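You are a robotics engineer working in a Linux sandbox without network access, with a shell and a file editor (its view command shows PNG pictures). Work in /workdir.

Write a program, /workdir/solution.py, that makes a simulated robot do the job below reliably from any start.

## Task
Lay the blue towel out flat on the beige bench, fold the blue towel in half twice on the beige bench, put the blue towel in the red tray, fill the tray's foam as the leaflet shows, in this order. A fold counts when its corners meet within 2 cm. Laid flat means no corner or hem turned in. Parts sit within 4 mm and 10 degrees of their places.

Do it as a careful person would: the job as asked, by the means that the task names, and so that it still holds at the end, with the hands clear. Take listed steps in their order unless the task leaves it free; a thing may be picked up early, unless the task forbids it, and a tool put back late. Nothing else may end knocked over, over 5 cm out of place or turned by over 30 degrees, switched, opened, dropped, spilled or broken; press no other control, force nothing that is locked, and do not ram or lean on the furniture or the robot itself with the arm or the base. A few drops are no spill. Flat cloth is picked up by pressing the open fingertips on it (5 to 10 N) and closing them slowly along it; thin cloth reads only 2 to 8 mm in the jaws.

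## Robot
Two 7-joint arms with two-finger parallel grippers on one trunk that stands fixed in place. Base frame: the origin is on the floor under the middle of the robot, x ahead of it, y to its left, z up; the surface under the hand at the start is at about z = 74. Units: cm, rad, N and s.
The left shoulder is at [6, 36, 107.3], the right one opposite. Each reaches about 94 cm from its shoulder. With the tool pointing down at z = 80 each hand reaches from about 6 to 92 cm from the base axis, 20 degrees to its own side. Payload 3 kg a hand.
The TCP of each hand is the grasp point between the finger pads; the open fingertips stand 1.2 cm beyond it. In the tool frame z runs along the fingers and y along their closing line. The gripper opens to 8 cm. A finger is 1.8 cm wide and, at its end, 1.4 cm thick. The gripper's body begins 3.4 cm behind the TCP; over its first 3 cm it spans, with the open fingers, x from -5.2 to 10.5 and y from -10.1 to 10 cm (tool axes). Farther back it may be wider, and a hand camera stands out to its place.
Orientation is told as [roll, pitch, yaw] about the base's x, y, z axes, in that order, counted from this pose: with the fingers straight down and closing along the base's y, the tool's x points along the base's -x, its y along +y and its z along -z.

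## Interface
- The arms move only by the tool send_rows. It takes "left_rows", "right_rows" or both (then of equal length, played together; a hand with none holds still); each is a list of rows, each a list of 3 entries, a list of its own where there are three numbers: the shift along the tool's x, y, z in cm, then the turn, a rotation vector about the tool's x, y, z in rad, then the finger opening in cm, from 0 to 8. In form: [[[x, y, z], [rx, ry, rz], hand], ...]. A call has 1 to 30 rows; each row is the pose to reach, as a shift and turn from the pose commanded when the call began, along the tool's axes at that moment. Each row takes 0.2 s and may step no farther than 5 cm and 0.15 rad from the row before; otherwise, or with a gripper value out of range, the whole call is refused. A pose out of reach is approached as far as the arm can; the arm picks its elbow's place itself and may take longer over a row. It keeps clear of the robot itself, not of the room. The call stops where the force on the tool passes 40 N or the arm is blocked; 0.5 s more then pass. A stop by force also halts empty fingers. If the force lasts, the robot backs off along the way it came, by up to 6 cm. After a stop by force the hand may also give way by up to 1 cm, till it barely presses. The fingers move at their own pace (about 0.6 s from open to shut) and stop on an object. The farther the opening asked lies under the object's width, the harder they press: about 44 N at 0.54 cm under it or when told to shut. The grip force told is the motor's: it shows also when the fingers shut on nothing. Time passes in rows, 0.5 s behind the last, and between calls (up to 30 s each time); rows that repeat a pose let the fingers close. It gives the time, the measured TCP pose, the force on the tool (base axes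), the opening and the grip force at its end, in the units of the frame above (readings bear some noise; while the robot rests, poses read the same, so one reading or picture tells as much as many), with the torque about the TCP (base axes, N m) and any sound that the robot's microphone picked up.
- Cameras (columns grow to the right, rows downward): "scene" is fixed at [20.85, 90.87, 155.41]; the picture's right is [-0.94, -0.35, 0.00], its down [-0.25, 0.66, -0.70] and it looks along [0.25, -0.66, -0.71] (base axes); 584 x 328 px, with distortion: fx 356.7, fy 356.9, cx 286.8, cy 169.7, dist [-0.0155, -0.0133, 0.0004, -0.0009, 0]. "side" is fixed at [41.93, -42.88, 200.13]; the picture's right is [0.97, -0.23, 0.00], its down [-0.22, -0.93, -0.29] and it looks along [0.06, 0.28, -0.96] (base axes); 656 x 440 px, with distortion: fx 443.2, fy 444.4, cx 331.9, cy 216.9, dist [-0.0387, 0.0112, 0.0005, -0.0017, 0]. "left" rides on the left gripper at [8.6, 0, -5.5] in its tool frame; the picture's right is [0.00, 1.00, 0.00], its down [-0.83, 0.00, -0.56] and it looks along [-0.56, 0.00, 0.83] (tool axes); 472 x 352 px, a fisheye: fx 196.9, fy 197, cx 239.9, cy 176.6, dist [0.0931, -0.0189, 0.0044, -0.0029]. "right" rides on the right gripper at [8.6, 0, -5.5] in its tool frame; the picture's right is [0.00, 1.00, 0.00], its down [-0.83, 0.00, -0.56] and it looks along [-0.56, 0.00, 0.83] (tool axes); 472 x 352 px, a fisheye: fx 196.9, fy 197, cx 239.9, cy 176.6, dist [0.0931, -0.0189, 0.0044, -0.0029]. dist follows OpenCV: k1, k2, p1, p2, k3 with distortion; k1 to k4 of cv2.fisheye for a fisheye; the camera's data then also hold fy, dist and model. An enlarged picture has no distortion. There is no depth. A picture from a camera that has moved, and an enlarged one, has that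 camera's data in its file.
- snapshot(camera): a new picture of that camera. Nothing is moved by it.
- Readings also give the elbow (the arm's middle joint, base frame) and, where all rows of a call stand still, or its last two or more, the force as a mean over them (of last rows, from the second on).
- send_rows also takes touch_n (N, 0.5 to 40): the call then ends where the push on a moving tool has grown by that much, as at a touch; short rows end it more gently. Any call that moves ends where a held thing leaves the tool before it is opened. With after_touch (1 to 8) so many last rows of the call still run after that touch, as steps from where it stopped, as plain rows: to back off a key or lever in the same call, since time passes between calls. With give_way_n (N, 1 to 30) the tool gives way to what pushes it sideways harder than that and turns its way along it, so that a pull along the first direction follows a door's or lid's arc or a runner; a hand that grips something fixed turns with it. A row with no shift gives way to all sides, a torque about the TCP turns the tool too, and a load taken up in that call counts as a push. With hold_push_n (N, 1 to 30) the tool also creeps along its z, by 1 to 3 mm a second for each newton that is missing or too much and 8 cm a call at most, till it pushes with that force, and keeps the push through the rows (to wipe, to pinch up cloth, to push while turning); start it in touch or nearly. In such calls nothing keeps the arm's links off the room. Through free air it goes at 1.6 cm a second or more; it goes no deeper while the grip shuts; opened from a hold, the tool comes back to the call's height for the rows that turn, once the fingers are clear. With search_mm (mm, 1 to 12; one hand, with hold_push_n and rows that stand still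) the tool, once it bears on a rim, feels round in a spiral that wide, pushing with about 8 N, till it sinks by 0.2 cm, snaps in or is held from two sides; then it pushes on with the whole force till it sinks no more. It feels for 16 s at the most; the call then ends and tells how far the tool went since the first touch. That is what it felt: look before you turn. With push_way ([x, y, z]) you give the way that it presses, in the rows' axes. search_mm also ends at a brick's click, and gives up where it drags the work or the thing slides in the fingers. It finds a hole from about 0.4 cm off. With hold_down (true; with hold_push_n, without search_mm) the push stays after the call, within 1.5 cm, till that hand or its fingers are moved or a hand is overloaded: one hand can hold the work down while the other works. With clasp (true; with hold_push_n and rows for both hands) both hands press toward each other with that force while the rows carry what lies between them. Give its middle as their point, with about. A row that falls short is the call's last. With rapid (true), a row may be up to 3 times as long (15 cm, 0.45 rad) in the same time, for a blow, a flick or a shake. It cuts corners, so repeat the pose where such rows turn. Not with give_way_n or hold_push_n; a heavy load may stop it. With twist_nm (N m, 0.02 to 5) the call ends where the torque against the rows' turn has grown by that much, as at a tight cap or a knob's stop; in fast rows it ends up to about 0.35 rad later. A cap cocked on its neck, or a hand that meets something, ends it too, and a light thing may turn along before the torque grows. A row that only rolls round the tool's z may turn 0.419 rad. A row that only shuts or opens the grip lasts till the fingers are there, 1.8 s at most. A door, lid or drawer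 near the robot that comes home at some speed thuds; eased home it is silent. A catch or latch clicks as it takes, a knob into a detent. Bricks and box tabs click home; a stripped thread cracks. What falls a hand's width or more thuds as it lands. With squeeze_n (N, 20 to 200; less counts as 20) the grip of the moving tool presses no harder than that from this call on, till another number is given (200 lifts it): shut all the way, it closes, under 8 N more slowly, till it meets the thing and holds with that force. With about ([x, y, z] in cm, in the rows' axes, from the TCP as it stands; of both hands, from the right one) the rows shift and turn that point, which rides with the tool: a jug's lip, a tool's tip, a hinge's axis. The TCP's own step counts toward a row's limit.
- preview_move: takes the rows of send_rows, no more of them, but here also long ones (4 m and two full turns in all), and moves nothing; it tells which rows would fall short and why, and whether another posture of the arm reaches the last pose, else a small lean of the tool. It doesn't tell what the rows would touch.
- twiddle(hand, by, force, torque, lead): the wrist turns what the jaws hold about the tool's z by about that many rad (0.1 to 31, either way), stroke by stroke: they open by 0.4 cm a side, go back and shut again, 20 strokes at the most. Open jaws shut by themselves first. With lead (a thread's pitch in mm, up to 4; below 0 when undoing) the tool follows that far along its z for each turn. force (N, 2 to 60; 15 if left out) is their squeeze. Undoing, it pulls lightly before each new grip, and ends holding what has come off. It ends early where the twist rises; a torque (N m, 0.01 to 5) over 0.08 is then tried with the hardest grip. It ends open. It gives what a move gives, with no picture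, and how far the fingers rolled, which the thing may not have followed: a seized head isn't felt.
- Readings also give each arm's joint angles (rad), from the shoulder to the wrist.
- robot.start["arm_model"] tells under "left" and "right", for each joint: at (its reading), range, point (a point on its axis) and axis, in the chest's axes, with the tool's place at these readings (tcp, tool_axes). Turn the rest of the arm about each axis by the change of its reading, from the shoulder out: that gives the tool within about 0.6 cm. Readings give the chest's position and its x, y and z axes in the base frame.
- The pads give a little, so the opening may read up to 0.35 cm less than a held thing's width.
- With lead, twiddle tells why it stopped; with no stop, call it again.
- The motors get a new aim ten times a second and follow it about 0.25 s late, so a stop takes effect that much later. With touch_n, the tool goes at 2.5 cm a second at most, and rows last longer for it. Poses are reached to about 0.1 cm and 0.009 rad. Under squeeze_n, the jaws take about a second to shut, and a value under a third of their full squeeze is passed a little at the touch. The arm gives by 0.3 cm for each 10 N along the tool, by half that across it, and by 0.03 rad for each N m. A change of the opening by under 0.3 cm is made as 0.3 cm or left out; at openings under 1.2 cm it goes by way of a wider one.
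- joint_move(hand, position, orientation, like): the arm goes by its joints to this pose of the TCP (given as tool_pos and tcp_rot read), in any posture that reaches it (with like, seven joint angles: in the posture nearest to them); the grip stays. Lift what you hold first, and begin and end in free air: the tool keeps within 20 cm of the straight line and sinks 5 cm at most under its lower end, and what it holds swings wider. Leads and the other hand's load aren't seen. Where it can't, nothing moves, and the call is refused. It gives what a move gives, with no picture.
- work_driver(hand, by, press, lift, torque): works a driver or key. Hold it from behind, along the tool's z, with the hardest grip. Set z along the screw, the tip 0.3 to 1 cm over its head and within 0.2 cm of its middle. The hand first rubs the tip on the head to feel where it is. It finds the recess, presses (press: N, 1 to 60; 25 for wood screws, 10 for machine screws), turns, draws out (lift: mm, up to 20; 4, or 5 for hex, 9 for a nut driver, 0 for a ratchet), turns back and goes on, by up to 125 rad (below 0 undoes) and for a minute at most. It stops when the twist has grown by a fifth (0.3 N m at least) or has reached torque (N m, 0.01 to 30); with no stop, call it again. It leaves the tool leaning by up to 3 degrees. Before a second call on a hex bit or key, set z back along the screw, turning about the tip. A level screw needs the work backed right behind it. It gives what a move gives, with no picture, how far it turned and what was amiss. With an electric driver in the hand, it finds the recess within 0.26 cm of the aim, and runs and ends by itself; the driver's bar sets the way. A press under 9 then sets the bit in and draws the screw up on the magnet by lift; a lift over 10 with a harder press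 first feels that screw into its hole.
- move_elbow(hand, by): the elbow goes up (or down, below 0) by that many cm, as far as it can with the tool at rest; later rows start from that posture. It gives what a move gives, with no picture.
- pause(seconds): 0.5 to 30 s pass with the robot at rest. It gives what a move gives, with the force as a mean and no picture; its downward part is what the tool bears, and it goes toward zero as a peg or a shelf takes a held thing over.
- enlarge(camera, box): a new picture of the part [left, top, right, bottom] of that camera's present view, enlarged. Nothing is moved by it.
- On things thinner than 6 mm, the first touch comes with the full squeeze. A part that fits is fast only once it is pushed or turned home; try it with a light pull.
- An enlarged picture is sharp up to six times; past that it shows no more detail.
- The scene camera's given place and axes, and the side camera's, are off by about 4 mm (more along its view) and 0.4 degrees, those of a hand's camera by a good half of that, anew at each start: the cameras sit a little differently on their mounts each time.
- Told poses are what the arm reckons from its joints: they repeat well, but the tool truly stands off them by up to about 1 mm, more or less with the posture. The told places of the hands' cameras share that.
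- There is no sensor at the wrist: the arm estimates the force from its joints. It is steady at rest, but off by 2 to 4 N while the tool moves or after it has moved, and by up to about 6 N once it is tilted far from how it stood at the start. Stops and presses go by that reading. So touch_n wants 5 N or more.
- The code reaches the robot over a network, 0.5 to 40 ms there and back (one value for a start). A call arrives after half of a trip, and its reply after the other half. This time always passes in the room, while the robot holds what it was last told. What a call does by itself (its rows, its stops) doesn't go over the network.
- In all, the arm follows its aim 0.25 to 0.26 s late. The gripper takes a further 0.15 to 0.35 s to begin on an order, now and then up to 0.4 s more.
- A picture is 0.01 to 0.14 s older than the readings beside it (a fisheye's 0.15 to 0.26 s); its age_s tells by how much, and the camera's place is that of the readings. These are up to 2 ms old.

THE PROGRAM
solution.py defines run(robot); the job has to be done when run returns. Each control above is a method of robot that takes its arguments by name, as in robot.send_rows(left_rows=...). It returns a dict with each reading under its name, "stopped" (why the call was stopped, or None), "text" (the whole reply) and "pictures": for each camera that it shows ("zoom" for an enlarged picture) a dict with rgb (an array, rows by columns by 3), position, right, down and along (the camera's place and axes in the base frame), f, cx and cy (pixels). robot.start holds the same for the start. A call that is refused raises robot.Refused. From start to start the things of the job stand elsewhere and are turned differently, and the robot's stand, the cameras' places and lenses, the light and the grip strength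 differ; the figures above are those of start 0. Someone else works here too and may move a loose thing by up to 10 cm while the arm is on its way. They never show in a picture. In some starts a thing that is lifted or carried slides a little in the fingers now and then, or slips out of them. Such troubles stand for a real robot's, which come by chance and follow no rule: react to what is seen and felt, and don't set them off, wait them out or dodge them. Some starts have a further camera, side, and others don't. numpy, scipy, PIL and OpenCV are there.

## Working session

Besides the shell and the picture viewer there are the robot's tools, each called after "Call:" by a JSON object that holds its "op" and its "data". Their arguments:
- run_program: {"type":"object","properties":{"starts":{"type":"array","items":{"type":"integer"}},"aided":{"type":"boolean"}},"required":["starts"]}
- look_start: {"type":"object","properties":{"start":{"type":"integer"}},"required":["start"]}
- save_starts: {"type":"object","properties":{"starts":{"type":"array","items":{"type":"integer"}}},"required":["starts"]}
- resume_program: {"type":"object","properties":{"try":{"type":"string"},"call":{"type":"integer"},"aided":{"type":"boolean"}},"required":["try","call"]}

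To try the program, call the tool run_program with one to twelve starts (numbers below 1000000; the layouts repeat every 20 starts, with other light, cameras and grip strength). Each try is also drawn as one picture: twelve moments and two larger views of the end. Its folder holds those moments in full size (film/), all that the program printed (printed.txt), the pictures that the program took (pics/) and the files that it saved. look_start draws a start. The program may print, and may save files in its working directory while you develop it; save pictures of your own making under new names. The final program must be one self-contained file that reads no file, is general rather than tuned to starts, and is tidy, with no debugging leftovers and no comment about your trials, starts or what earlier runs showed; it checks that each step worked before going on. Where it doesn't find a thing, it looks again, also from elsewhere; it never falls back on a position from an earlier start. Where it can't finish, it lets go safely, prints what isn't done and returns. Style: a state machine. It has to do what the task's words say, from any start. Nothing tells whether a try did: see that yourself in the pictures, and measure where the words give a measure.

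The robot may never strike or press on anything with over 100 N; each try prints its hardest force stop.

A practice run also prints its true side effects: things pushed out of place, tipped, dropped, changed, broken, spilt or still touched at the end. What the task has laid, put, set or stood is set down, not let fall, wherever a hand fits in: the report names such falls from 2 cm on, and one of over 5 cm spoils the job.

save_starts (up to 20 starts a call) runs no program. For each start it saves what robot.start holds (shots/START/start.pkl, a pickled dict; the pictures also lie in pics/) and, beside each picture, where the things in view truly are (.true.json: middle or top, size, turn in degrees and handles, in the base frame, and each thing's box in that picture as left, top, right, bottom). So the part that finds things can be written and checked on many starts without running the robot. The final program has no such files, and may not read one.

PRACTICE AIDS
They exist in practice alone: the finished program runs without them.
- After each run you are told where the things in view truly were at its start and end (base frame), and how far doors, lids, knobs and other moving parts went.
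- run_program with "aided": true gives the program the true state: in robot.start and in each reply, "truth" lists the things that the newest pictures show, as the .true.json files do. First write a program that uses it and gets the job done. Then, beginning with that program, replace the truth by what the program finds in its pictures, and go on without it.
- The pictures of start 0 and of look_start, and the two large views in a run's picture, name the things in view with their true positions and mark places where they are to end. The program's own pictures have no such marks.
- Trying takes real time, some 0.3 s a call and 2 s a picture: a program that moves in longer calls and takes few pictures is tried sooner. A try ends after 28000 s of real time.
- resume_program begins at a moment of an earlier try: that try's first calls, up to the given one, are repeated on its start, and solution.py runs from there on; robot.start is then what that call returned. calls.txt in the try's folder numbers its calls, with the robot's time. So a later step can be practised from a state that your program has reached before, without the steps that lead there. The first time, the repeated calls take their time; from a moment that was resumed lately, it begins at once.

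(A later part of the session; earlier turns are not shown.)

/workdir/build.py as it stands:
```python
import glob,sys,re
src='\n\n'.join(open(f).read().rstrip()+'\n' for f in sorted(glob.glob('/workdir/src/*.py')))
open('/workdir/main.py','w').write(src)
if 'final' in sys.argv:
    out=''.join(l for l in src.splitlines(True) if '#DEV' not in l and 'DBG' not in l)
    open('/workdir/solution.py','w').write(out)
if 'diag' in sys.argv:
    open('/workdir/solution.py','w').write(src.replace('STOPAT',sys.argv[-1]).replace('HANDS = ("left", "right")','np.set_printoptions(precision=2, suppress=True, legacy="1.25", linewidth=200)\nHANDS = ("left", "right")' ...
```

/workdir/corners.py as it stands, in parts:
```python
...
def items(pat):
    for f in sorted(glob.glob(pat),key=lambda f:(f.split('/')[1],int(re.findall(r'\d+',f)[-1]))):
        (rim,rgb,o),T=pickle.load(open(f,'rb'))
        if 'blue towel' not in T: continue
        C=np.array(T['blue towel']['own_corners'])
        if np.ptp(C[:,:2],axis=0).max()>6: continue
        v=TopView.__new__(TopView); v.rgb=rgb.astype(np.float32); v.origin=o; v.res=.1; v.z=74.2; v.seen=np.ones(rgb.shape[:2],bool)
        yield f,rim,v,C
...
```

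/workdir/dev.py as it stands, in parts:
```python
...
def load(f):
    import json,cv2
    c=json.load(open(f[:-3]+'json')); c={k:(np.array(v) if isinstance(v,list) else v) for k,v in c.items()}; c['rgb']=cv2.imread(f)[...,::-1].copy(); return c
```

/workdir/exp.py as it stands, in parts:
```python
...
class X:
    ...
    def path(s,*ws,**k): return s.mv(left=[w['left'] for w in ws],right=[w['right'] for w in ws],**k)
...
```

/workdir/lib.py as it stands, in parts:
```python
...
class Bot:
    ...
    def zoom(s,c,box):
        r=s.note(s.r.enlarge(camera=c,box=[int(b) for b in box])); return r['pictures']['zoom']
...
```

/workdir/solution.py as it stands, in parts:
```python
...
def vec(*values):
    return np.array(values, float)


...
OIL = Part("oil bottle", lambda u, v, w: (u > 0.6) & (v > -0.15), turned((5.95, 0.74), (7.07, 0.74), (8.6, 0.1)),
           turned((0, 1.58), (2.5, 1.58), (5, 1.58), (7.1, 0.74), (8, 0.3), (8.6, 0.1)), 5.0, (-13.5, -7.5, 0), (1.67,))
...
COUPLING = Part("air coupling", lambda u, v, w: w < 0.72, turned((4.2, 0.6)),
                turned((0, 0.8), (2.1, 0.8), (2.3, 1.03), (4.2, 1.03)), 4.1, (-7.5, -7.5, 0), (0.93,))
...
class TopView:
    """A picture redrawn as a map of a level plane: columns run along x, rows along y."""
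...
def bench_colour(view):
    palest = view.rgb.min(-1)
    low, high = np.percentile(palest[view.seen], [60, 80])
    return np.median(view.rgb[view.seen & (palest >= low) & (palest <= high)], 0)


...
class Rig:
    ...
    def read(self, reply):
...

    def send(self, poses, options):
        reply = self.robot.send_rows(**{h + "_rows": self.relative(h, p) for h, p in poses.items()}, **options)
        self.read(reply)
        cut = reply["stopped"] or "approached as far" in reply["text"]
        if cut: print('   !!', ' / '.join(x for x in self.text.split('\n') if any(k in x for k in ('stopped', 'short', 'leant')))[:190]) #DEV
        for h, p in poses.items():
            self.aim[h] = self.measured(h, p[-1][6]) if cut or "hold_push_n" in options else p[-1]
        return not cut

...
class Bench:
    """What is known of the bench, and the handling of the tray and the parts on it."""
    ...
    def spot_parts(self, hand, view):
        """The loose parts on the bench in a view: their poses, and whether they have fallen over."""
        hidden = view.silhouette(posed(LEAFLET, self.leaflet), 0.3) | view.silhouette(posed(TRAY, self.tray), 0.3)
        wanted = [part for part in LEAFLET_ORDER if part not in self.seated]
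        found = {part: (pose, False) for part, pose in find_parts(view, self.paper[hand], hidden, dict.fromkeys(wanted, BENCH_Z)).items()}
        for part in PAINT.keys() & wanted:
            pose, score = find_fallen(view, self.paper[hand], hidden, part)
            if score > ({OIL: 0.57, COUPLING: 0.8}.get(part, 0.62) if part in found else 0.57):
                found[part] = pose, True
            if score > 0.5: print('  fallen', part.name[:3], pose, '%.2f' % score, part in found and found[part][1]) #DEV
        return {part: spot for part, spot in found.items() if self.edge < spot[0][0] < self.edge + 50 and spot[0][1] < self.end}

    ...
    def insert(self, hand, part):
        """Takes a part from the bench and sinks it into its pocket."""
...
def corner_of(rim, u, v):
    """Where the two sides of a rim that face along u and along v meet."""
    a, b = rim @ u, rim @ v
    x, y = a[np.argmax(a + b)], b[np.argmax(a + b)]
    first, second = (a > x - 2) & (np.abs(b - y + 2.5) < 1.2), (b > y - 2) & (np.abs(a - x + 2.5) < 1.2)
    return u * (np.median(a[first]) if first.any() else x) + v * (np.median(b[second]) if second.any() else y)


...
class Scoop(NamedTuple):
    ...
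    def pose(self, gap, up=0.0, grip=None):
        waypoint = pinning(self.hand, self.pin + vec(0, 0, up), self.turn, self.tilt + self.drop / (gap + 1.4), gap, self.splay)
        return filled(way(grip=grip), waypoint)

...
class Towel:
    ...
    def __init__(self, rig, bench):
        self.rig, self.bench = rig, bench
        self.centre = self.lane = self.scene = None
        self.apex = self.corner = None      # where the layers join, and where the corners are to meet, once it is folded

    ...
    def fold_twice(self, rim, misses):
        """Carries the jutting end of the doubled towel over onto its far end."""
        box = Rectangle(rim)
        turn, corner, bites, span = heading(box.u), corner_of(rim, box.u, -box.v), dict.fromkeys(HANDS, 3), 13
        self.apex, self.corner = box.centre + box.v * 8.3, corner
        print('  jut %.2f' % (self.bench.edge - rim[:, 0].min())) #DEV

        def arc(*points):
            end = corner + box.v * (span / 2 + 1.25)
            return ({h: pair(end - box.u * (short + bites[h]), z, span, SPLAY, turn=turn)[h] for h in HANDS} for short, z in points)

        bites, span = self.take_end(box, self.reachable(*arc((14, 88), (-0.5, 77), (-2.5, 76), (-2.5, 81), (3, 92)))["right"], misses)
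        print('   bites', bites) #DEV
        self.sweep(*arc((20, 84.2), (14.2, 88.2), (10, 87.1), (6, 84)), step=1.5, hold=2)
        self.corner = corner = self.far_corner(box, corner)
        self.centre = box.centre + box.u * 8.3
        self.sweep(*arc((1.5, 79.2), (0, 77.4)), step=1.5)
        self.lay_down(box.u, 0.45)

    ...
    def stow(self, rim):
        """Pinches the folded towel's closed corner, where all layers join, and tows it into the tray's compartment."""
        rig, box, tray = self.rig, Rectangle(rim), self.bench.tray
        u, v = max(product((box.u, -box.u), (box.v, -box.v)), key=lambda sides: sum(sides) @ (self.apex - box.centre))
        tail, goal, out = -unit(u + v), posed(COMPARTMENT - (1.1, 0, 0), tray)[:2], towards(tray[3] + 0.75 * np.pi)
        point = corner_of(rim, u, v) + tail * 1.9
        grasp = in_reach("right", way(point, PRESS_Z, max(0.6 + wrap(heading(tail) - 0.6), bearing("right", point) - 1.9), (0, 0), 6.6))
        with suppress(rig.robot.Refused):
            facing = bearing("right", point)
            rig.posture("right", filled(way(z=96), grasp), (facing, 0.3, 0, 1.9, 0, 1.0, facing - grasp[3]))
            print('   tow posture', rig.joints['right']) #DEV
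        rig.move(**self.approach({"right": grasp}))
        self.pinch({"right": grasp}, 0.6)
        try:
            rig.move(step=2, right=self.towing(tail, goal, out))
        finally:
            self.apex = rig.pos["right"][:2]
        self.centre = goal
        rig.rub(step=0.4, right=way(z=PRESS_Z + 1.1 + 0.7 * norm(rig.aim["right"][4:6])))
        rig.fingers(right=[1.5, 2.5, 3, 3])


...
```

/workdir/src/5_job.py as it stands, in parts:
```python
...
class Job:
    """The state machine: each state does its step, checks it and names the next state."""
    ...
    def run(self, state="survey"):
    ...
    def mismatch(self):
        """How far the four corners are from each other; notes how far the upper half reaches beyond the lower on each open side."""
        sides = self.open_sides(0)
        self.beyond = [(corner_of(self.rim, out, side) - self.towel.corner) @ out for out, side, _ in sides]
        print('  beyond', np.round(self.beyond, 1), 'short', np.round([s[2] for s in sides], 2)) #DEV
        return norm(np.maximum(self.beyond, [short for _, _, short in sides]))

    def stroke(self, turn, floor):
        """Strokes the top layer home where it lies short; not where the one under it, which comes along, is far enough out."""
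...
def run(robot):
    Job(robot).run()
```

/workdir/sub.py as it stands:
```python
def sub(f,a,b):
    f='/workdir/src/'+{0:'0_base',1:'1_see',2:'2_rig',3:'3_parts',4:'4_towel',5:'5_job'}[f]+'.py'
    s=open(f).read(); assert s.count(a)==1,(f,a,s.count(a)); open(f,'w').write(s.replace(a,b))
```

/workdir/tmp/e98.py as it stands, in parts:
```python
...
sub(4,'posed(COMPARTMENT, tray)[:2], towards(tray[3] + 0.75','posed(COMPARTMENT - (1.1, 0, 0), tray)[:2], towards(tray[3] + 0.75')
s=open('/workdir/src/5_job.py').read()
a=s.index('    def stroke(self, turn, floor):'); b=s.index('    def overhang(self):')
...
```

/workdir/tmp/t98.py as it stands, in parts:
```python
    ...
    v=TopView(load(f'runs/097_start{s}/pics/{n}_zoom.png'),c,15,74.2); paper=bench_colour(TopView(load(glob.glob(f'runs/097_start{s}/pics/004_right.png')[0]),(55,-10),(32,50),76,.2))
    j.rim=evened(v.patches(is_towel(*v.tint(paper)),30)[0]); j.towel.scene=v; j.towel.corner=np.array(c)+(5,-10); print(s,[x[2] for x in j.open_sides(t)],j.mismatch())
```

View /workdir/tmp/v.png

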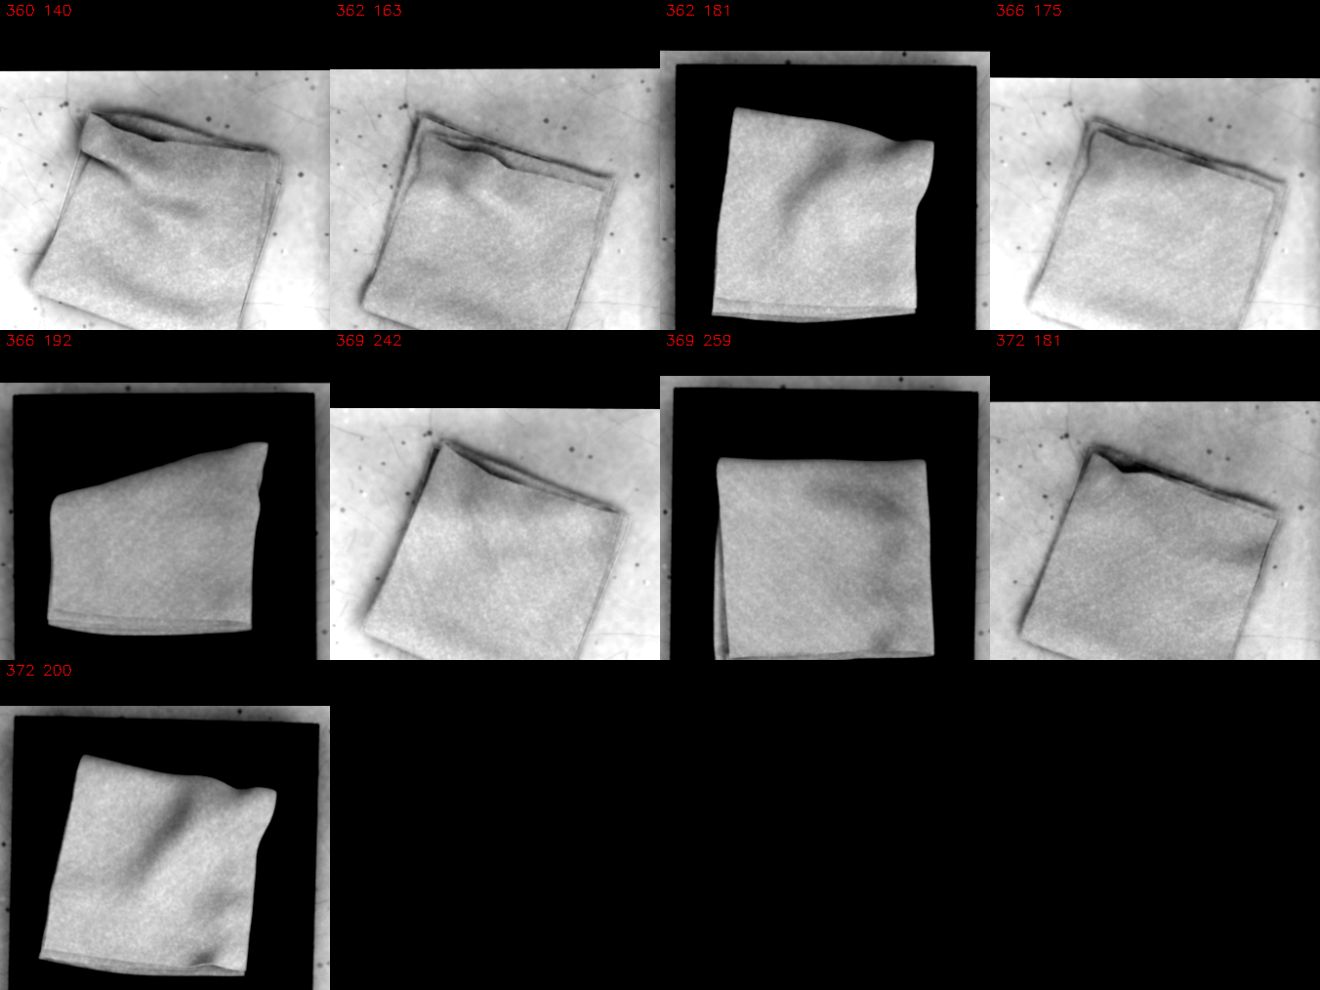

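```bash
cd /workdir; cp -r src tmp/src98; cat > tmp/e99.py <<'EOF'
import sys,re; sys.path.insert(0,'/workdir')
from sub import sub
sub(4,'self.apex, self.corner = box.centre + box.v * 8.3, corner','self.apex, self.corner, self.length = box.centre + box.v * 8.3, corner, box.size[0]')
sub(4,'self.centre = self.lane = self.scene = None','self.centre = self.lane = self.scene = self.length = None')
sub(4,'COMPARTMENT - (1.1, 0, 0)','COMPARTMENT - (0.6, 0, 0)')
sub(5,'''for out, side, _ in sides]
''','''for out, side, _ in sides]
        out, side, _ = sides[0]
        length = (corner_of(self.rim, out, side) - corner_of(self.rim, -out, side)) @ out
        self.beyond[0] = min(self.beyond[0], 2 * length - self.towel.length - 0.5)     # the lower half may have slid along
''')
s=open('/workdir/src/5_job.py').read()
s=re.sub(r".*STOPAT.*\n","",s)
s=s.replace("    Job(robot).run()","    with suppress(TimeoutError): return Job(robot).run() #DEV\n    return print('OUT OF TIME') #DEV\n    Job(robot).run()")
open('/workdir/src/5_job.py','w').write(s)
sub(2,'''    def send(self, poses, options):
''','''    def send(self, poses, options):
        if 0 < __import__('time').time() - STOPAT < 600: raise TimeoutError #DEV
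''')
EOF
python tmp/e99.py; python build.py final; python -m py_compile solution.py; cp solution.py final.py
sed -i 's/j.towel.scene=v;/j.towel.scene=v; j.towel.length=32.3;/' tmp/t98.py; python tmp/t98.py | tail -4
python build.py diag $(date -d '06:45:00' +%s); python -m py_compile solution.py; grep -n "TimeoutError" solution.py final.py
```

```text
  beyond [-0.2  0.9] short [0. 0.]
354 [0.0, 0.0] 0.9066574046942225
  beyond [0.2 1.2] short [0. 0.]
341 [0.0, 0.0] 1.2139153890144843
solution.py:489:        if 0 < __import__('time').time() - 1798267500 < 600: raise TimeoutError #DEV
solution.py:1913:    with suppress(TimeoutError): return Job(robot).run() #DEV
```

Call:
{"op": "run_program", "data": {"starts": [380,385,390,393,394,387]}}

```text
start 380: the program ran to its end; ended at 507 s after 243 calls; force stops 0; side effects: none; picture: runs/099_start380/film.png
truly, at the start (base frame, cm): blue towel middle [50.6, -1.5, 76.1], its own corners [[53.5, 1.0, 74.1], [61.7, -4.2, 75.8], [54.1, -10.4, 74.1], [37.4, 3.6, 74.1]], 30% lying open; beige bench top [59.7, -2.0, 74.0], turned -90.0 degrees; red tray top [63.0, -34.0, 74.4], turned -90.0 degrees; grease tin middle [38.4, 24.1, 75.8], turned -108.0 degrees; oil bottle middle [51.5, 32.7, 78.3], turned -66.0 degrees; threadlock bottle middle [56.8, 30.6, 77.5], turned -89.0 degrees; bit case middle [62.4, 14.6, 76.1], turned -94.0 degrees; earplug case middle [52.4, 23.7, 76.0], turned 13.0 degrees; air coupling middle [46.4, 45.1, 76.1], turned 60.0 degrees; red tray middle [56.5, -34.0, 75.5], turned -90.0 degrees; leaflet middle [76.2, 33.4, 88.3], turned -91.0 degrees
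truly, at the end (base frame, cm): blue towel middle [63.8, -32.9, 75.3], its own corners [[58.1, -24.6, 75.3], [57.5, -23.3, 74.5], [58.0, -23.8, 74.7], [57.7, -23.9, 74.7]], 22% lying open; beige bench top [59.7, -2.0, 74.0], turned -90.0 degrees; red tray top [63.3, -33.7, 74.4], turned -91.0 degrees; grease tin middle [44.1, -26.2, 76.2], turned 140.0 degrees; oil bottle middle [43.2, -40.7, 78.7], turned 78.0 degrees; threadlock bottle middle [42.8, -33.6, 77.9], turned -144.0 degrees; bit case middle [49.4, -32.8, 76.5], turned -91.0 degrees; earplug case middle [49.9, -25.3, 76.4], turned -91.0 degrees; air coupling middle [49.3, -40.8, 76.5], turned -68.0 degrees; leaflet middle [76.2, 33.4, 88.3], turned -91.0 degrees; red tray middle [56.8, -33.5, 75.5], turned -91.0 degrees
  short 0.0 0.16400371271460662
  beyond [0.2 0.2] short [0. 0.]
31:40 State: stow
   tow posture [ 0.69  0.28 -0.13  2.    0.05  0.86  1.66]
  press [(0.14, 2)] lifted [0.34]
  look 2 [14.6 16.8] at [ 27.8 -29.8] area 243 gap 1.8 groove 0.0 False
  inside -0.6 groove 0.0
34:31 State: settle
  short 0.0 0.15170315878027907
  short 0.0 0.16400371271460662
34:31 State: dock
  fallen air [46.85 43.02 74.    1.75] 0.59 False
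  fallen oil [57.86 30.12 74.    2.65] 0.53 False
gauge [56.68 -9.9  -0.01 -0.12  0.1   0.21 -0.    0.    0.  ] 0.021
35:39 State: fill
  fallen oil [54.58 28.87 74.    1.99] 0.51 False
  fallen air [49.75 32.68 74.   -0.3 ] 0.51 False
take l oil 0.6 [51.6 32.8 78.3  1.4 -0.7  0.1] -2.4    !! stopped in row 14 (left hand): the force on the tool changed by as much as was asked; the commanded pose now lies on the row's line, as far along as the tool got
in [-0.12 -0.03 -0.08] 3.1 36:21 State: seat
seat [-0.05  0.02]
36:23 State: fill
take l gre 0.5 [38.5 24.1 77.5 -0.4  0.1  0.3] -2.4    !! stopped in row 14 (left hand): the force on the tool changed by as much as was asked; the commanded pose now lies on the row's line, as far along as the tool got
in [-0.02  0.03 -0.09] 4.8 36:55 State: seat
seat [0.08 0.04]
36:56 State: fill
take l bit 2.1 [60.3 43.1 77.4 -0.   0.   0. ] -1.6    !! stopped in row 14 (left hand): the force on the tool changed by as much as was asked; the commanded pose now lies on the row's line, as far along as the tool got
in [-0.02 -0.12  0.1 ] 2.18 37:39 State: seat
seat [0.04 0.04]
37:40 State: fill
take l thr 0.6 [56.9 30.5 78.4 -0.1  0.   0. ] -1.1    !! stopped in row 9 (left hand): the force on the tool changed by as much as was asked; the commanded pose now lies on the row's line, as far along as the tool got
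in [0.03 0.08 1.77] 2.19    !! stopped in row 10 (left hand): it sank and bears again, or is held from two sides; the commanded pose is now the measured one
  search [ 0.07 -0.38  0.01] [-0.98 -1.12  7.53] 2.19 38:26 State: seat
seat [-0.09  0.01]
38:27 State: fill
take l air 0.9 [46.5 45.1 77.5 -1.5 -0.3 -0. ] -3.7 in [ 0.03  0.   -0.06] 2.04 39:08 State: seat
seat [0.1  0.05]
39:09 State: fill
take l ear 0.2 [52.5 23.7 77.4  0.2 -0.   0. ] -1.6    !! stopped in row 13 (left hand): the force on the tool changed by as much as was asked; the commanded pose now lies on the row's line, as far along as the tool got
in [ 0.01 -0.08  0.36] 2.56 39:53 State: seat
seat [0.12 0.  ]
39:54 State: tidy
The job is done.

start 385: the program ran to its end; ended at 545 s after 272 calls; force stops 0; side effects: none; picture: runs/099_start385/film.png
truly, at the start (base frame, cm): blue towel middle [55.8, -2.3, 76.1], its own corners [[59.2, -0.7, 74.1], [63.4, -9.7, 74.6], [55.9, -14.5, 74.1], [49.2, 9.1, 74.1]], 32% lying open; beige bench top [54.7, -2.0, 74.0], turned -90.0 degrees; red tray top [58.0, -34.0, 74.4], turned -90.0 degrees; grease tin middle [56.5, 39.8, 75.8], turned -161.0 degrees; oil bottle middle [50.9, 11.7, 78.3], turned 170.0 degrees; threadlock bottle middle [56.5, 15.8, 77.5], turned -7.0 degrees; bit case middle [41.1, 40.7, 76.1], turned 52.0 degrees; earplug case middle [44.5, 31.6, 76.0], turned -50.0 degrees; air coupling middle [34.5, 11.9, 76.1], turned -16.0 degrees; leaflet middle [70.4, 35.9, 88.3], turned -93.0 degrees; red tray middle [51.5, -34.0, 75.5], turned -90.0 degrees
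truly, at the end (base frame, cm): blue towel middle [57.7, -34.1, 74.9], its own corners [[50.9, -25.9, 75.4], [50.3, -25.1, 74.5], [50.5, -25.2, 74.8], [50.6, -25.4, 75.1]], 25% lying open; beige bench top [54.7, -2.0, 74.0], turned -90.0 degrees; red tray top [58.3, -34.4, 74.4], turned -92.0 degrees; grease tin middle [39.0, -26.7, 76.2], turned 153.0 degrees; oil bottle middle [38.1, -41.3, 78.7], turned 98.0 degrees; threadlock bottle middle [37.7, -34.2, 77.9], turned -51.0 degrees; bit case middle [44.4, -33.4, 76.5], turned -92.0 degrees; earplug case middle [44.7, -26.0, 76.4], turned -2.0 degrees; air coupling middle [44.1, -41.4, 76.5], turned -17.0 degrees; leaflet middle [70.4, 35.9, 88.3], turned -93.0 degrees; red tray middle [51.8, -34.2, 75.5], turned -92.0 degrees
lifted [0.39]
  look 2 [16.5 16.6] at [ 27.6 -30.7] area 273 gap 0.8 groove 0.0 True
  inside -1.5 groove 0.0
34:51 State: settle
  short 0.0 -0.011784206195535774
  short 0.0 0.6258194302633194
34:51 State: dock
  fallen oil [47.41 46.57 74.    1.2 ] 0.57 False
  fallen air [47.27 51.32 74.   -0.59] 0.54 False
  fallen oil [47.5  46.57 74.    1.21] 0.57 False
  fallen air [47.27 51.41 74.   -0.62] 0.54 False
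gauge [51.8  -9.91 -0.03  0.09  0.12 -0.08 -0.    0.    0.01] 0.021
36:03 State: fill
  fallen oil [47.61 46.86 74.    1.03] 0.51 False
  fallen air [47.88 51.96 74.   -1.06] 0.52 False
take l oil 1.2 [49.3 50.7 78.3  0.8 -0.5  0.5] -2.4    !! stopped in row 14 (left hand): the force on the tool changed by as much as was asked; the commanded pose now lies on the row's line, as far along as the tool got
in [-0.11 -0.06 -0.15] 3.09 36:43 State: seat
seat [-0.09 -0.11]
36:44 State: fill
take l gre 0.5 [56.6 39.7 77.4 -0.   0.   0. ] -0.8    !! stopped in row 14 (left hand): the force on the tool changed by as much as was asked; the commanded pose now lies on the row's line, as far along as the tool got
in [ 0.04  0.   -0.17] 4.81 37:18 State: seat
seat [-0.05  0.03]
37:19 State: fill
take l bit 2.1 [41.1 40.8 77.4  0.9 -0.   0. ] -1.6    !! stopped in row 14 (left hand): the force on the tool changed by as much as was asked; the commanded pose now lies on the row's line, as far along as the tool got
in [-0.01  0.01 -0.23] 2.18 38:01 State: seat
seat [0.01 0.09]
38:03 State: fill
take l thr 0.6 [53.3 22.6 78.4 -0.3  0.   0. ] -1.1    !! stopped in row 10 (left hand): the force on the tool changed by as much as was asked; the commanded pose now lies on the row's line, as far along as the tool got
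in [-0.01  0.08  1.62] 2.21    !! stopped in row 10 (left hand): it sank and bears again, or is held from two sides; the commanded pose is now the measured one
  search [ 0.03 -0.36 -0.28] [-0.4   1.06  8.39] 2.19 38:59 State: seat
seat [-0.04 -0.1 ]
39:01 State: fill
  fallen air [41.96 22.59 74.    3.11] 0.56 False
take l air 0.9 [40.2 22.7 77.5 -3.1  0.   0.3] -3.7 in [-0.01  0.04 -0.12] 2.01 39:41 State: seat
seat [ 0.02 -0.11]
39:43 State: fill
take l ear 0.6 [44.6 31.5 78.2 -0.9  0.   0. ] -0.0    !! stopped in row 14 (left hand): the force on the tool changed by as much as was asked; the commanded pose now lies on the row's line, as far along as the tool got
in [-0.   -0.04 -0.15] 2.53 40:17 State: seat
seat [-0.13 -0.13]
40:18 State: tidy
The job is done.

start 390: the program ran to its end; ended at 619 s after 337 calls; force stops 1, the hardest at 40 N; side effects: pressed on wally+ with the arm or base; picture: runs/099_start390/film.png
truly, at the start (base frame, cm): blue towel middle [62.6, -7.1, 75.8], its own corners [[65.7, -6.0, 74.1], [69.7, -16.0, 75.9], [61.3, -21.1, 74.1], [57.3, 2.1, 74.1]], 33% lying open; beige bench top [59.7, -2.0, 74.0], turned -90.0 degrees; red tray top [63.0, -34.0, 74.4], turned -90.0 degrees; grease tin middle [61.6, 17.4, 75.8], turned 83.0 degrees; oil bottle middle [43.5, 39.9, 78.3], turned -13.0 degrees; threadlock bottle middle [55.3, 16.6, 77.5], turned 59.0 degrees; bit case middle [47.2, 30.5, 76.1], turned -4.0 degrees; earplug case middle [59.7, 24.6, 76.0], turned 114.0 degrees; air coupling middle [37.8, 43.7, 76.1], turned -85.0 degrees; leaflet middle [75.8, 32.1, 88.3], turned -90.0 degrees; red tray middle [56.5, -34.0, 75.5], turned -90.0 degrees
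truly, at the end (base frame, cm): blue towel middle [63.4, -32.9, 74.9], its own corners [[56.3, -25.3, 75.3], [56.4, -23.6, 74.5], [56.3, -23.7, 74.6], [56.1, -24.6, 75.7]], 25% lying open; beige bench top [59.7, -2.0, 74.0], turned -90.0 degrees; red tray top [63.2, -33.8, 74.4], turned -92.0 degrees; grease tin middle [43.9, -26.0, 76.2], turned 34.0 degrees; oil bottle middle [42.8, -40.5, 78.7], turned -177.0 degrees; threadlock bottle middle [42.7, -33.3, 77.9], turned 36.0 degrees; bit case middle [49.2, -32.6, 76.5], turned -92.0 degrees; earplug case middle [49.8, -25.2, 76.4], turned -2.0 degrees; air coupling middle [49.0, -40.8, 76.5], turned 166.0 degrees; leaflet middle [76.5, 32.2, 88.3], turned -88.0 degrees; red tray middle [56.7, -33.5, 75.5], turned -92.0 degrees
52313016
  beyond [0.3 0. ] short [0. 0.]
34:04 State: stow
   tow posture [ 0.7   0.29 -0.13  1.99  0.05  0.87  1.66]
  press [(0.18, 6)]   !! stopped in row 1 (right hand): the force on the tool passed its limit at 40 N (the readings are from after the stop); the commanded pose is now the measured one
 lifted [0.31]
  look 2 [16.5 16.8] at [ 28.1 -29.5] area 276 gap 0.8 groove 0.0 True
  inside -0.7 groove 0.0
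35:59 State: settle
  short 0.0 0.2558295443214007
  short 1.2000000000000002 0.045666143152313016
35:59 State: dock
  fallen air [39.21 41.91 74.    2.22] 0.61 False
  fallen oil [68.8  34.28 74.   -0.81] 0.58 True
   !! the left wrist leant on something, up to 54 N / stopped in row 8 (left hand): the arm was blocked; the commanded pose is now the measured one
Setback in 'dock': a move was cut short
36:59 State: dock
  fallen air [39.24 41.86 74.    2.22] 0.61 False
  fallen oil [68.76 34.23 74.   -0.81] 0.57 False
gauge [56.8  -9.5  -0.02  0.39 -0.01 -0.57  0.    0.   -0.  ] 0.022
37:43 State: fill
  fallen oil [39.32 39.43 74.    0.25] 0.51 False
  fallen air [37.22 41.96 74.    1.31] 0.54 False
take l oil 1.2 [43.4 40.  78.3  0.5 -0.3  0.6] -2.4    !! stopped in row 14 (left hand): the force on the tool changed by as much as was asked; the commanded pose now lies on the row's line, as far along as the tool got
in [-0.1  -0.01 -0.02] 3.12 38:27 State: seat
seat [-0.13 -0.06]
38:28 State: fill
take l gre 0.5 [40.4 23.2 77.4 -0.4  0.   0. ] -0.8    !! stopped in row 14 (left hand): the force on the tool changed by as much as was asked; the commanded pose now lies on the row's line, as far along as the tool got
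in [-0.    0.08 -0.18] 4.76 38:54 State: seat
seat [0.   0.02]
38:56 State: fill
take l bit 2.1 [47.2 30.7 77.4 -0.1  0.   0. ] -1.6 in [-0.   -0.08 -0.17] 2.18 39:33 State: seat
seat [-0.06 -0.  ]
39:35 State: fill
take l thr 0.6 [56.4 35.4 78.4 -0.1  0.   0. ] -1.1 in [ 0.07 -0.08 -0.19] 2.21 40:10 State: seat
seat [-0.    0.02]
40:11 State: fill
  fallen air [38.34 45.4  74.   -1.89] 0.57 False
take l air 0.9 [37.8 43.7 77.5 -1.8 -0.3  0.1] -3.7 in [-0.01 -0.08 -0.24] 2.0 40:45 State: seat
seat [ 0.06 -0.15]
40:46 State: fill
take l ear 0.2 [59.6 24.7 77.4  0.4 -0.   0. ] -1.6    !! stopped in row 14 (left hand): the force on the tool changed by as much as was asked; the commanded pose now lies on the row's line, as far along as the tool got
in [ 0.03 -0.14 -0.14] 2.57 41:24 State: seat
seat [0.24 0.01]
41:26 State: tidy
The job is done.

start 393: the program ran to its end; ended at 557 s after 285 calls; force stops 3, the hardest at 40 N; side effects: none; picture: runs/099_start393/film.png
truly, at the start (base frame, cm): blue towel middle [61.5, -11.7, 75.9], its own corners [[65.2, -10.1, 74.1], [70.9, -15.6, 75.6], [65.6, -23.0, 75.1], [52.7, -3.4, 74.1]], 31% lying open; beige bench top [59.7, -7.0, 74.0], turned -90.0 degrees; red tray top [63.0, -39.0, 74.4], turned -90.0 degrees; grease tin middle [50.2, 22.5, 75.8], turned 7.0 degrees; oil bottle middle [42.0, 32.1, 78.3], turned -12.0 degrees; threadlock bottle middle [61.6, 21.7, 77.5], turned 20.0 degrees; bit case middle [49.5, 34.5, 76.1], turned -66.0 degrees; earplug case middle [62.0, 33.5, 76.0], turned 24.0 degrees; air coupling middle [41.5, 38.9, 76.1], turned 105.0 degrees; leaflet middle [75.8, 31.4, 88.3], turned -94.0 degrees; red tray middle [56.5, -39.0, 75.5], turned -90.0 degrees
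truly, at the end (base frame, cm): blue towel middle [63.3, -39.4, 75.3], its own corners [[56.1, -31.8, 75.6], [55.3, -32.2, 74.5], [55.8, -32.0, 74.6], [55.4, -31.4, 76.3]], 22% lying open; beige bench top [59.7, -7.0, 74.0], turned -90.0 degrees; red tray top [63.3, -38.9, 74.4], turned -92.0 degrees; grease tin middle [44.1, -31.0, 76.2], turned -45.0 degrees; oil bottle middle [43.1, -45.5, 78.7], turned -66.0 degrees; threadlock bottle middle [42.8, -38.4, 77.9], turned -32.0 degrees; bit case middle [49.3, -37.8, 76.5], turned -93.0 degrees; earplug case middle [50.0, -30.3, 76.4], turned -92.0 degrees; air coupling middle [49.0, -45.8, 76.5], turned -3.0 degrees; leaflet middle [75.8, 31.4, 88.3], turned -94.0 degrees; red tray middle [56.8, -38.6, 75.5], turned -92.0 degrees
6:48 State: fill
take l gre 0.5 [50.3 22.5 77.4 -0.4  0.   0. ] -0.8 Setback in 'fill': the grease tin is not in the fingers
37:06 State: dock
  fallen air [42.65 36.99 74.    2.02] 0.59 False
  fallen ear [58.58 32.03 74.    0.42] 0.50 False
gauge [56.73 -9.37 -0.03  0.05  0.04  0.02  0.   -0.   -0.  ] 0.021
37:47 State: fill
take l gre 0.5 [54.6 18.6 77.4  0.1 -0.   0. ] -0.8    !! stopped in row 14 (left hand): the force on the tool changed by as much as was asked; the commanded pose now lies on the row's line, as far along as the tool got
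in [-0.01 -0.   -0.09] 4.8 38:13 State: seat
seat [-0.07  0.07]
38:14 State: fill
take l bit 2.1 [49.5 34.4 77.4 -1.2  0.   0. ] -1.6    !! stopped in row 9 (left hand): the force on the tool changed by as much as was asked; the commanded pose now lies on the row's line, as far along as the tool got
in [ 0.04 -0.    1.6 ] 2.16   search [-0.23 -0.2  -0.22] [-1.3   0.15  7.38] 2.16 39:34 State: seat
seat [-0.2   0.05]
39:35 State: fill
take l thr 0.6 [61.7 21.7 78.4 -0.2  0.   0. ] -1.1    !! stopped in row 14 (left hand): the force on the tool changed by as much as was asked; the commanded pose now lies on the row's line, as far along as the tool got
in [-0.11  0.16 -0.4 ] 2.19 40:09 State: seat
seat [-0.13  0.15]
40:10 State: fill
  fallen air [42.08 40.54 74.   -1.9 ] 0.55 False
take l air 0.9 [41.5 38.8 77.5 -1.8 -0.3  0.1] -3.7    !! stopped in row 9 (left hand): the force on the tool changed by as much as was asked; the commanded pose now lies on the row's line, as far along as the tool got
in [-0.01 -0.04  1.76] 2.04    !! stopped in row 10 (left hand): it sank and bears again, or is held from two sides; the commanded pose is now the measured one
  search [-0.09  0.07  0.01] [-0.55  2.62  4.43] 2.04 40:41 State: seat
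seat [-0.02  0.05]
40:42 State: fill
take l ear 0.2 [62.1 33.5 77.4  0.4 -0.   0. ] -1.6    !! stopped in row 8 (left hand): the force on the tool changed by as much as was asked; the commanded pose now lies on the row's line, as far along as the tool got
in [-0.   -0.03  1.69] 2.55    !! stopped in row 10 (left hand): it sank and bears again, or is held from two sides; the commanded pose is now the measured one
  search [-0.24  0.12  0.27] [-0.39  1.4   7.57] 2.55 41:22 State: seat
seat [-0.07  0.12]
41:23 State: tidy
   !! stopped in row 1 (right hand): the force on the tool passed its limit at 40 N (the readings are from after the stop); the commanded pose is now the measured one
The job is done.

start 394: the program ran to its end; ended at 545 s after 281 calls; force stops 2, the hardest at 40 N; side effects: none; picture: runs/099_start394/film.png
truly, at the start (base frame, cm): blue towel middle [61.0, 5.8, 76.0], its own corners [[63.7, 6.4, 74.4], [69.7, 1.3, 74.2], [65.2, -5.0, 74.1], [50.7, 15.3, 74.3]], 31% lying open; beige bench top [59.8, 3.0, 74.0], turned -90.0 degrees; red tray top [63.0, -29.0, 74.4], turned -90.0 degrees; grease tin middle [51.9, 40.5, 75.8], turned 171.0 degrees; oil bottle middle [41.1, 25.3, 78.3], turned 20.0 degrees; threadlock bottle middle [56.0, 31.1, 77.5], turned -148.0 degrees; bit case middle [40.4, 32.0, 76.1], turned -1.0 degrees; earplug case middle [58.9, 21.0, 76.0], turned 142.0 degrees; air coupling middle [49.1, 49.5, 76.1], turned 173.0 degrees; leaflet middle [76.3, 36.4, 88.3], turned -89.0 degrees; red tray middle [56.5, -29.0, 75.5], turned -90.0 degrees
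truly, at the end (base frame, cm): blue towel middle [63.0, -28.6, 75.1], its own corners [[57.1, -20.1, 75.3], [56.3, -19.1, 74.5], [56.2, -19.4, 74.6], [56.2, -19.8, 75.2]], 24% lying open; beige bench top [59.8, 3.0, 74.0], turned -90.0 degrees; red tray top [63.0, -28.7, 74.4], turned -92.0 degrees; grease tin middle [43.7, -21.2, 76.2], turned 147.0 degrees; oil bottle middle [42.9, -35.6, 78.7], turned -80.0 degrees; threadlock bottle middle [42.6, -28.5, 77.9], turned 163.0 degrees; bit case middle [49.1, -27.8, 76.5], turned -92.0 degrees; earplug case middle [49.5, -20.3, 76.4], turned 89.0 degrees; air coupling middle [48.9, -35.9, 76.5], turned 22.0 degrees; leaflet middle [76.3, 36.4, 88.3], turned -89.0 degrees; red tray middle [56.5, -28.6, 75.5], turned -92.0 degrees
9
  short 0.0 0.17247994500059863
34:29 State: dock
  fallen oil [41.62 53.99 74.    2.07] 0.55 False
  fallen air [49.19 47.16 74.    1.59] 0.59 False
  fallen ear [61.32 25.57 74.    0.89] 0.51 False
  fallen air [39.02 31.22 74.   -0.11] 0.56 False
gauge [56.65 -9.69 -0.01  0.09 -0.01 -0.14 -0.   -0.    0.01] 0.024
35:51 State: fill
  fallen oil [35.38 56.64 74.    0.36] 0.53 False
  fallen air [47.06 49.75 74.   -0.19] 0.73 True
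take l oil 1.2 [39.4 57.7 78.3  0.8 -0.5  0.5] -2.4    !! stopped in row 14 (left hand): the force on the tool changed by as much as was asked; the commanded pose now lies on the row's line, as far along as the tool got
in [-0.09  0.    0.  ] 3.08 36:34 State: seat
seat [0.02 0.02]
36:35 State: fill
take l gre 0.5 [52.  40.4 77.4 -0.4  0.   0. ] -0.8    !! stopped in row 14 (left hand): the force on the tool changed by as much as was asked; the commanded pose now lies on the row's line, as far along as the tool got
in [ 0.02  0.07 -0.03] 4.75 37:09 State: seat
seat [-0.07  0.05]
37:10 State: fill
take l bit 2.1 [40.4 31.9 77.4 -0.   0.   0. ] -1.6    !! stopped in row 14 (left hand): the force on the tool changed by as much as was asked; the commanded pose now lies on the row's line, as far along as the tool got
in [-0.09 -0.08 -0.06] 2.17 37:42 State: seat
seat [-0.06  0.09]
37:43 State: fill
  fallen ear [68.92 27.76 74.   -3.08] 0.66 True
take l thr 0.6 [56.1 30.9 78.4 -0.2  0.   0. ] -1.1    !! stopped in row 14 (left hand): the force on the tool changed by as much as was asked; the commanded pose now lies on the row's line, as far along as the tool got
in [ 0.02 -0.   -0.15] 2.2 38:12 State: seat
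seat [0.01 0.04]
38:13 State: fill
take l air 0.9 [49.2 49.4 77.5 -1.1 -0.3 -0.1] -3.7    !! stopped in row 14 (left hand): the force on the tool changed by as much as was asked; the commanded pose now lies on the row's line, as far along as the tool got
in [-0.07  0.07  0.04] 2.01 38:59 State: seat
seat [ 0.27 -0.06]
39:01 State: fill
take l ear 0.2 [64.  28.3 77.5 -0.8 -0.2 -0.2] -1.6    !! stopped in row 10 (left hand): the force on the tool changed by as much as was asked; the commanded pose now lies on the row's line, as far along as the tool got
in [ 0.02 -0.16  1.25] 2.55    !! stopped in row 10 (left hand): it sank and bears again, or is held from two sides; the commanded pose is now the measured one
  search [-0.26 -0.16 -0.12] [ 0.19 -4.01  7.99] 2.55 40:11 State: seat
seat [0.01 0.18]
40:12 State: tidy
The job is done.

start 387: the program ran to its end; ended at 587 s after 320 calls; force stops 1, the hardest at 40 N; side effects: none; picture: runs/099_start387/film.png
truly, at the start (base frame, cm): blue towel middle [58.8, -5.0, 75.8], its own corners [[62.5, -4.6, 74.1], [67.1, -12.5, 75.4], [58.8, -17.3, 74.3], [51.8, 5.4, 74.1]], 32% lying open; beige bench top [59.7, -2.0, 74.0], turned -90.0 degrees; red tray top [63.0, -34.0, 74.4], turned -90.0 degrees; grease tin middle [49.9, 43.0, 75.8], turned 33.0 degrees; oil bottle middle [51.8, 16.9, 78.3], turned 7.0 degrees; threadlock bottle middle [54.1, 24.4, 77.5], turned 53.0 degrees; bit case middle [46.1, 10.9, 76.1], turned 75.0 degrees; earplug case middle [64.0, 15.6, 76.0], turned -155.0 degrees; air coupling middle [54.2, 9.3, 76.1], turned 110.0 degrees; red tray middle [56.5, -34.0, 75.5], turned -90.0 degrees; leaflet middle [76.3, 35.8, 88.3], turned -90.0 degrees
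truly, at the end (base frame, cm): blue towel middle [63.1, -33.5, 74.9], its own corners [[55.8, -25.9, 75.5], [56.2, -24.2, 74.5], [56.1, -24.3, 74.7], [55.6, -25.2, 75.7]], 25% lying open; beige bench top [59.7, -2.0, 74.0], turned -90.0 degrees; red tray top [63.4, -33.8, 74.4], turned -92.0 degrees; grease tin middle [44.2, -25.9, 76.2], turned -23.0 degrees; oil bottle middle [43.2, -40.5, 78.7], turned 5.0 degrees; threadlock bottle middle [42.9, -33.2, 77.9], turned 38.0 degrees; bit case middle [49.5, -32.6, 76.5], turned 88.0 degrees; earplug case middle [50.0, -25.1, 76.4], turned 88.0 degrees; air coupling middle [49.2, -40.8, 76.5], turned -1.0 degrees; leaflet middle [76.3, 35.8, 88.3], turned -90.0 degrees; red tray middle [56.9, -33.5, 75.5], turned -92.0 degrees
ies on the row's line, as far along as the tool got
in [ 0.09 -0.1   1.66] 3.13    !! stopped in row 10 (left hand): it sank and bears again, or is held from two sides; the commanded pose is now the measured one
  search [-0.12 -0.13 -0.16] [1.35 0.65 3.7 ] 3.13 36:51 State: seat
seat [-0.01 -0.01]
36:52 State: fill
  fallen ear [55.88 46.53 74.    0.18] 0.60 True
take l gre 0.5 [50.  42.9 77.4  0.2 -0.   0. ] -0.8    !! stopped in row 14 (left hand): the force on the tool changed by as much as was asked; the commanded pose now lies on the row's line, as far along as the tool got
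in [-0.03  0.01  0.06] 4.83 37:27 State: seat
seat [-0.04  0.08]
37:28 State: fill
take l bit 1.5 [56.2 33.9 77.4 -1.6  0.   0. ] -0.0    !! stopped in row 10 (left hand): the force on the tool changed by as much as was asked; the commanded pose now lies on the row's line, as far along as the tool got
in [0.09 0.06 1.65] 5.38    !! stopped in row 10 (left hand): it sank and bears again, or is held from two sides; the commanded pose is now the measured one
  search [-0.24  0.04 -0.16] [ 0.29 -0.13  3.78] 5.38 38:08 State: seat
seat [-0.12  0.1 ]
38:09 State: fill
take l thr 0.6 [54.2 24.2 78.4 -0.   0.   0. ] -1.1    !! stopped in row 15 (left hand): the held thing left the tool; the commanded pose is now the measured one
Setback in 'fill': a move was cut short
38:33 State: dock
  fallen ear [59.56 43.41 74.    1.57] 0.51 False
gauge [57.01 -9.68 -0.03  0.05  0.17  0.02  0.   -0.    0.01] 0.022
39:17 State: fill
take l thr 0.6 [51.9  5.3 78.4 -1.4  0.   0. ] -1.1    !! stopped in row 14 (left hand): the force on the tool changed by as much as was asked; the commanded pose now lies on the row's line, as far along as the tool got
in [-0.03  0.03  0.22] 2.18 39:47 State: seat
seat [-0.06  0.06]
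39:48 State: fill
take l air 0.9 [50.3 20.6 77.5 -1.7 -0.3  0. ] -3.7 in [ 0.06 -0.02 -0.09] 2.06 40:18 State: seat
seat [ 0.09 -0.03]
40:19 State: fill
  fallen ear [55.58 46.94 74.   -0.  ] 0.54 False
take l ear 0.2 [59.4 46.9 77.4 -0.   0.   0. ] -1.6    !! stopped in row 9 (left hand): the force on the tool changed by as much as was asked; the commanded pose now lies on the row's line, as far along as the tool got
in [-0.01  0.04  1.6 ] 2.56    !! stopped in row 10 (left hand): it sank and bears again, or is held from two sides; the commanded pose is now the measured one
  search [-0.33  0.33  0.02] [1.68 0.13 5.23] 2.56 41:17 State: seat
seat [0.01 0.25]
41:19 State: tidy
The job is done.
```

```bash
cd /workdir; cp final.py solution.py; python -m py_compile solution.py; grep -c "DEV\|TimeoutError\|open(" solution.py; for d in runs/099*; do echo "== $d"; grep -E 'State: (spread|shake|fold|even|stow|settle|dock|tidy)|Setback|Giving|beyond|look [12]|inside|done|OUT OF|Trace' $d/printed.txt | sed -E 's/.*State: //' | cut -c1-80 | uniq | tr '\n' '|' | tr -s ' ' | cut -c1-900; echo; done
```

```text
0
== runs/099_start380
spread|fold_once| look 1 [33.7 16.6] at [17. 0.4] area 560 gap 0.7 groove 0.0 True|fold_twice| look 2 [17. 16.8] at [25.2 -2.4] area 285 gap 0.4 groove 0.0 True|even_out| beyond [0.2 0.2] short [0. 0.]|stow| look 2 [14.6 16.8] at [ 27.8 -29.8] area 243 gap 1.8 groove 0.0 False| inside -0.6 groove 0.0|settle|dock|tidy|The job is done.|

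== runs/099_start385
spread|fold_once| look 1 [33.7 16.7] at [16.6 6.3] area 564 gap 0.5 groove 0.0 True|fold_twice| look 2 [17.1 17.1] at [24.8 3.2] area 293 gap 0.7 groove 0.1 True|even_out| beyond [-0. 0.6] short [0. 0.]|stow| look 2 [16.5 16.6] at [ 27.6 -30.7] area 273 gap 0.8 groove 0.0 True| inside -1.5 groove 0.0|settle|dock|tidy|The job is done.|

== runs/099_start387
Setback in 'clear': a move was cut short|spread|fold_once| look 1 [33.8 16.8] at [16.9 2.5] area 568 gap 0.9 groove 0.0 True|fold_twice| look 2 [17. 16.9] at [25.1 -0.5] area 288 gap 0.7 groove 0.0 True|even_out| beyond [-0.1 0.2] short [0. 0.]|stow| look 2 [16.4 16.7] at [ 28.1 -30.3] area 274 gap 0.8 groove 0.0 True| inside -1.4 groove 0.0|settle|dock|Setback in 'fill': a move was cut short|dock|tidy|The job is done.|

== runs/099_start390
Setback in 'clear': a move was cut short|spread|fold_once| look 1 [33.7 16.8] at [17.2 0.5] area 565 gap 0.5 groove 0.0 True|fold_twice| look 2 [17.1 16.8] at [25.5 -2.4] area 288 gap 0.6 groove 0.0 True|even_out| beyond [0.3 0. ] short [0. 0.]|stow| look 2 [16.5 16.8] at [ 28.1 -29.5] area 276 gap 0.8 groove 0.0 True| inside -0.7 groove 0.0|settle|dock|Setback in 'dock': a move was cut short|dock|tidy|The job is done.|

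== runs/099_start393
spread|fold_once| look 1 [33.8 16.7] at [17.2 6.3] area 568 gap 0.5 groove 0.0 True|fold_twice| look 2 [17. 16.9] at [25.1 3.6] area 288 gap 0.4 groove 0.0 True|even_out| beyond [0.1 0.4] short [0. 1.4]| press [(0.26, 5)] look 2 [17. 17.5] at [25.5 3.2] area 295 gap 1.1 groove 0| beyond [-0.2 1.3] short [0. 0.]|stow| look 2 [17. 14.6] at [ 28.4 -30.5] area 250 gap 2.3 groove 0.0 False| inside -1.2 groove 0.0|settle|dock|take l gre 0.5 [50.3 22.5 77.4 -0.4 0. 0. ] -0.8 Setback in 'fill': the greas|dock|tidy|The job is done.|

== runs/099_start394
take l ear 0.7 [58.9 21. 77. 0.8 -0. 0. ] 0.0 Setback in 'clear': the earpl|spread|fold_once| look 1 [33.3 16.4] at [16.2 0.4] area 546 gap 0.6 groove 0.0 True|fold_twice| look 2 [16.6 16.5] at [24.2 -2.3] area 273 gap 0.4 groove 0.0 True|even_out| beyond [-0.6 0.2] short [0. 0.]|stow| look 2 [16.2 15.6] at [ 27.4 -30.5] area 251 gap 0.8 groove 0.0 True| inside -1.5 groove 0.0|settle|dock|tidy|The job is done.|
```

```bash
cd /workdir; python - <<'EOF'
s=open('final.py').read()
a='if score > ({OIL: 0.57, COUPLING: 0.8}.get(part, 0.62) if part in found else 0.57):'
assert s.count(a)==1
s=s.replace(a,a[:-1]+' and pose[0] < self.leaflet[0] - 4:')
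open('tmp/cand.py','w').write(s)
import sys,glob; sys.path[:0]=['tmp','.']
from cand import *; from dev import load
b=Bench(None); b.edge=36; b.end=58; b.home=b.tray=vec(56.5,-34,74,0); b.leaflet=vec(70.7,11,74,0)
v=TopView(load(sorted(glob.glob('runs/099_start390/pics/*zoom.png'))[2]),(50,30),(12,15),77,0.07); b.paper['left']=bench_colour(v)
print({p.name:f for p,(_,f) in b.spot_parts('left',v).items()})
open('solution.py','w').write(s)
EOF
python -m py_compile solution.py && echo compiled; diff final.py solution.py; grep -c "DEV\|TimeoutError\|open(" solution.py; tail -3 solution.py; grep -B1 "Setback in 'clear'" runs/099_start3{87,90,94}/printed.txt | cut -c1-190
```

```text
{'bit case': False, 'threadlock bottle': False, 'earplug case': False}
compiled
659c659
<             if score > ({OIL: 0.57, COUPLING: 0.8}.get(part, 0.62) if part in found else 0.57):
---
>             if score > ({OIL: 0.57, COUPLING: 0.8}.get(part, 0.62) if part in found else 0.57) and pose[0] < self.leaflet[0] - 4:
0

def run(robot):
    Job(robot).run()
runs/099_start387/printed.txt-take l air 0.8 [54.1  9.4 78.4 -1.9  0.  -0. ] 0.3    !! stopped in row 7 (left hand): the held thing left the tool; the commanded pose is now the measured one
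runs/099_start387/printed.txt:Setback in 'clear': a move was cut short
--
runs/099_start390/printed.txt-   !! the left wrist leant on something, up to 46 N / stopped in row 11 (left hand): the arm was blocked; the commanded pose is now the measured one
runs/099_start390/printed.txt:Setback in 'clear': a move was cut short
--
runs/099_start390/printed.txt-   !! the left wrist leant on something, up to 148 N / stopped in row 11 (left hand): the arm was blocked; the commanded pose is now the measured one
runs/099_start390/printed.txt:Setback in 'clear': a move was cut short
--
runs/099_start390/printed.txt-   !! the left wrist leant on something, up to 169 N / stopped in row 9 (left hand): the arm was blocked (hand on something outside); the commanded pose is now 
runs/099_start390/printed.txt:Setback in 'clear': a move was cut short
--
runs/099_start390/printed.txt-   !! the left wrist leant on something, up to 45 N / stopped in row 11 (left hand): the arm was blocked; the commanded pose is now the measured one
runs/099_start390/printed.txt:Setback in 'clear': a move was cut short
--
runs/099_start394/printed.txt-  fallen ear [56.59 17.98 74.    0.92] 0.56 False
runs/099_start394/printed.txt:take l ear 0.7 [58.9 21.  77.   0.8 -0.   0. ] 0.0 Setback in 'clear': the earplug case is not in the fingers
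```

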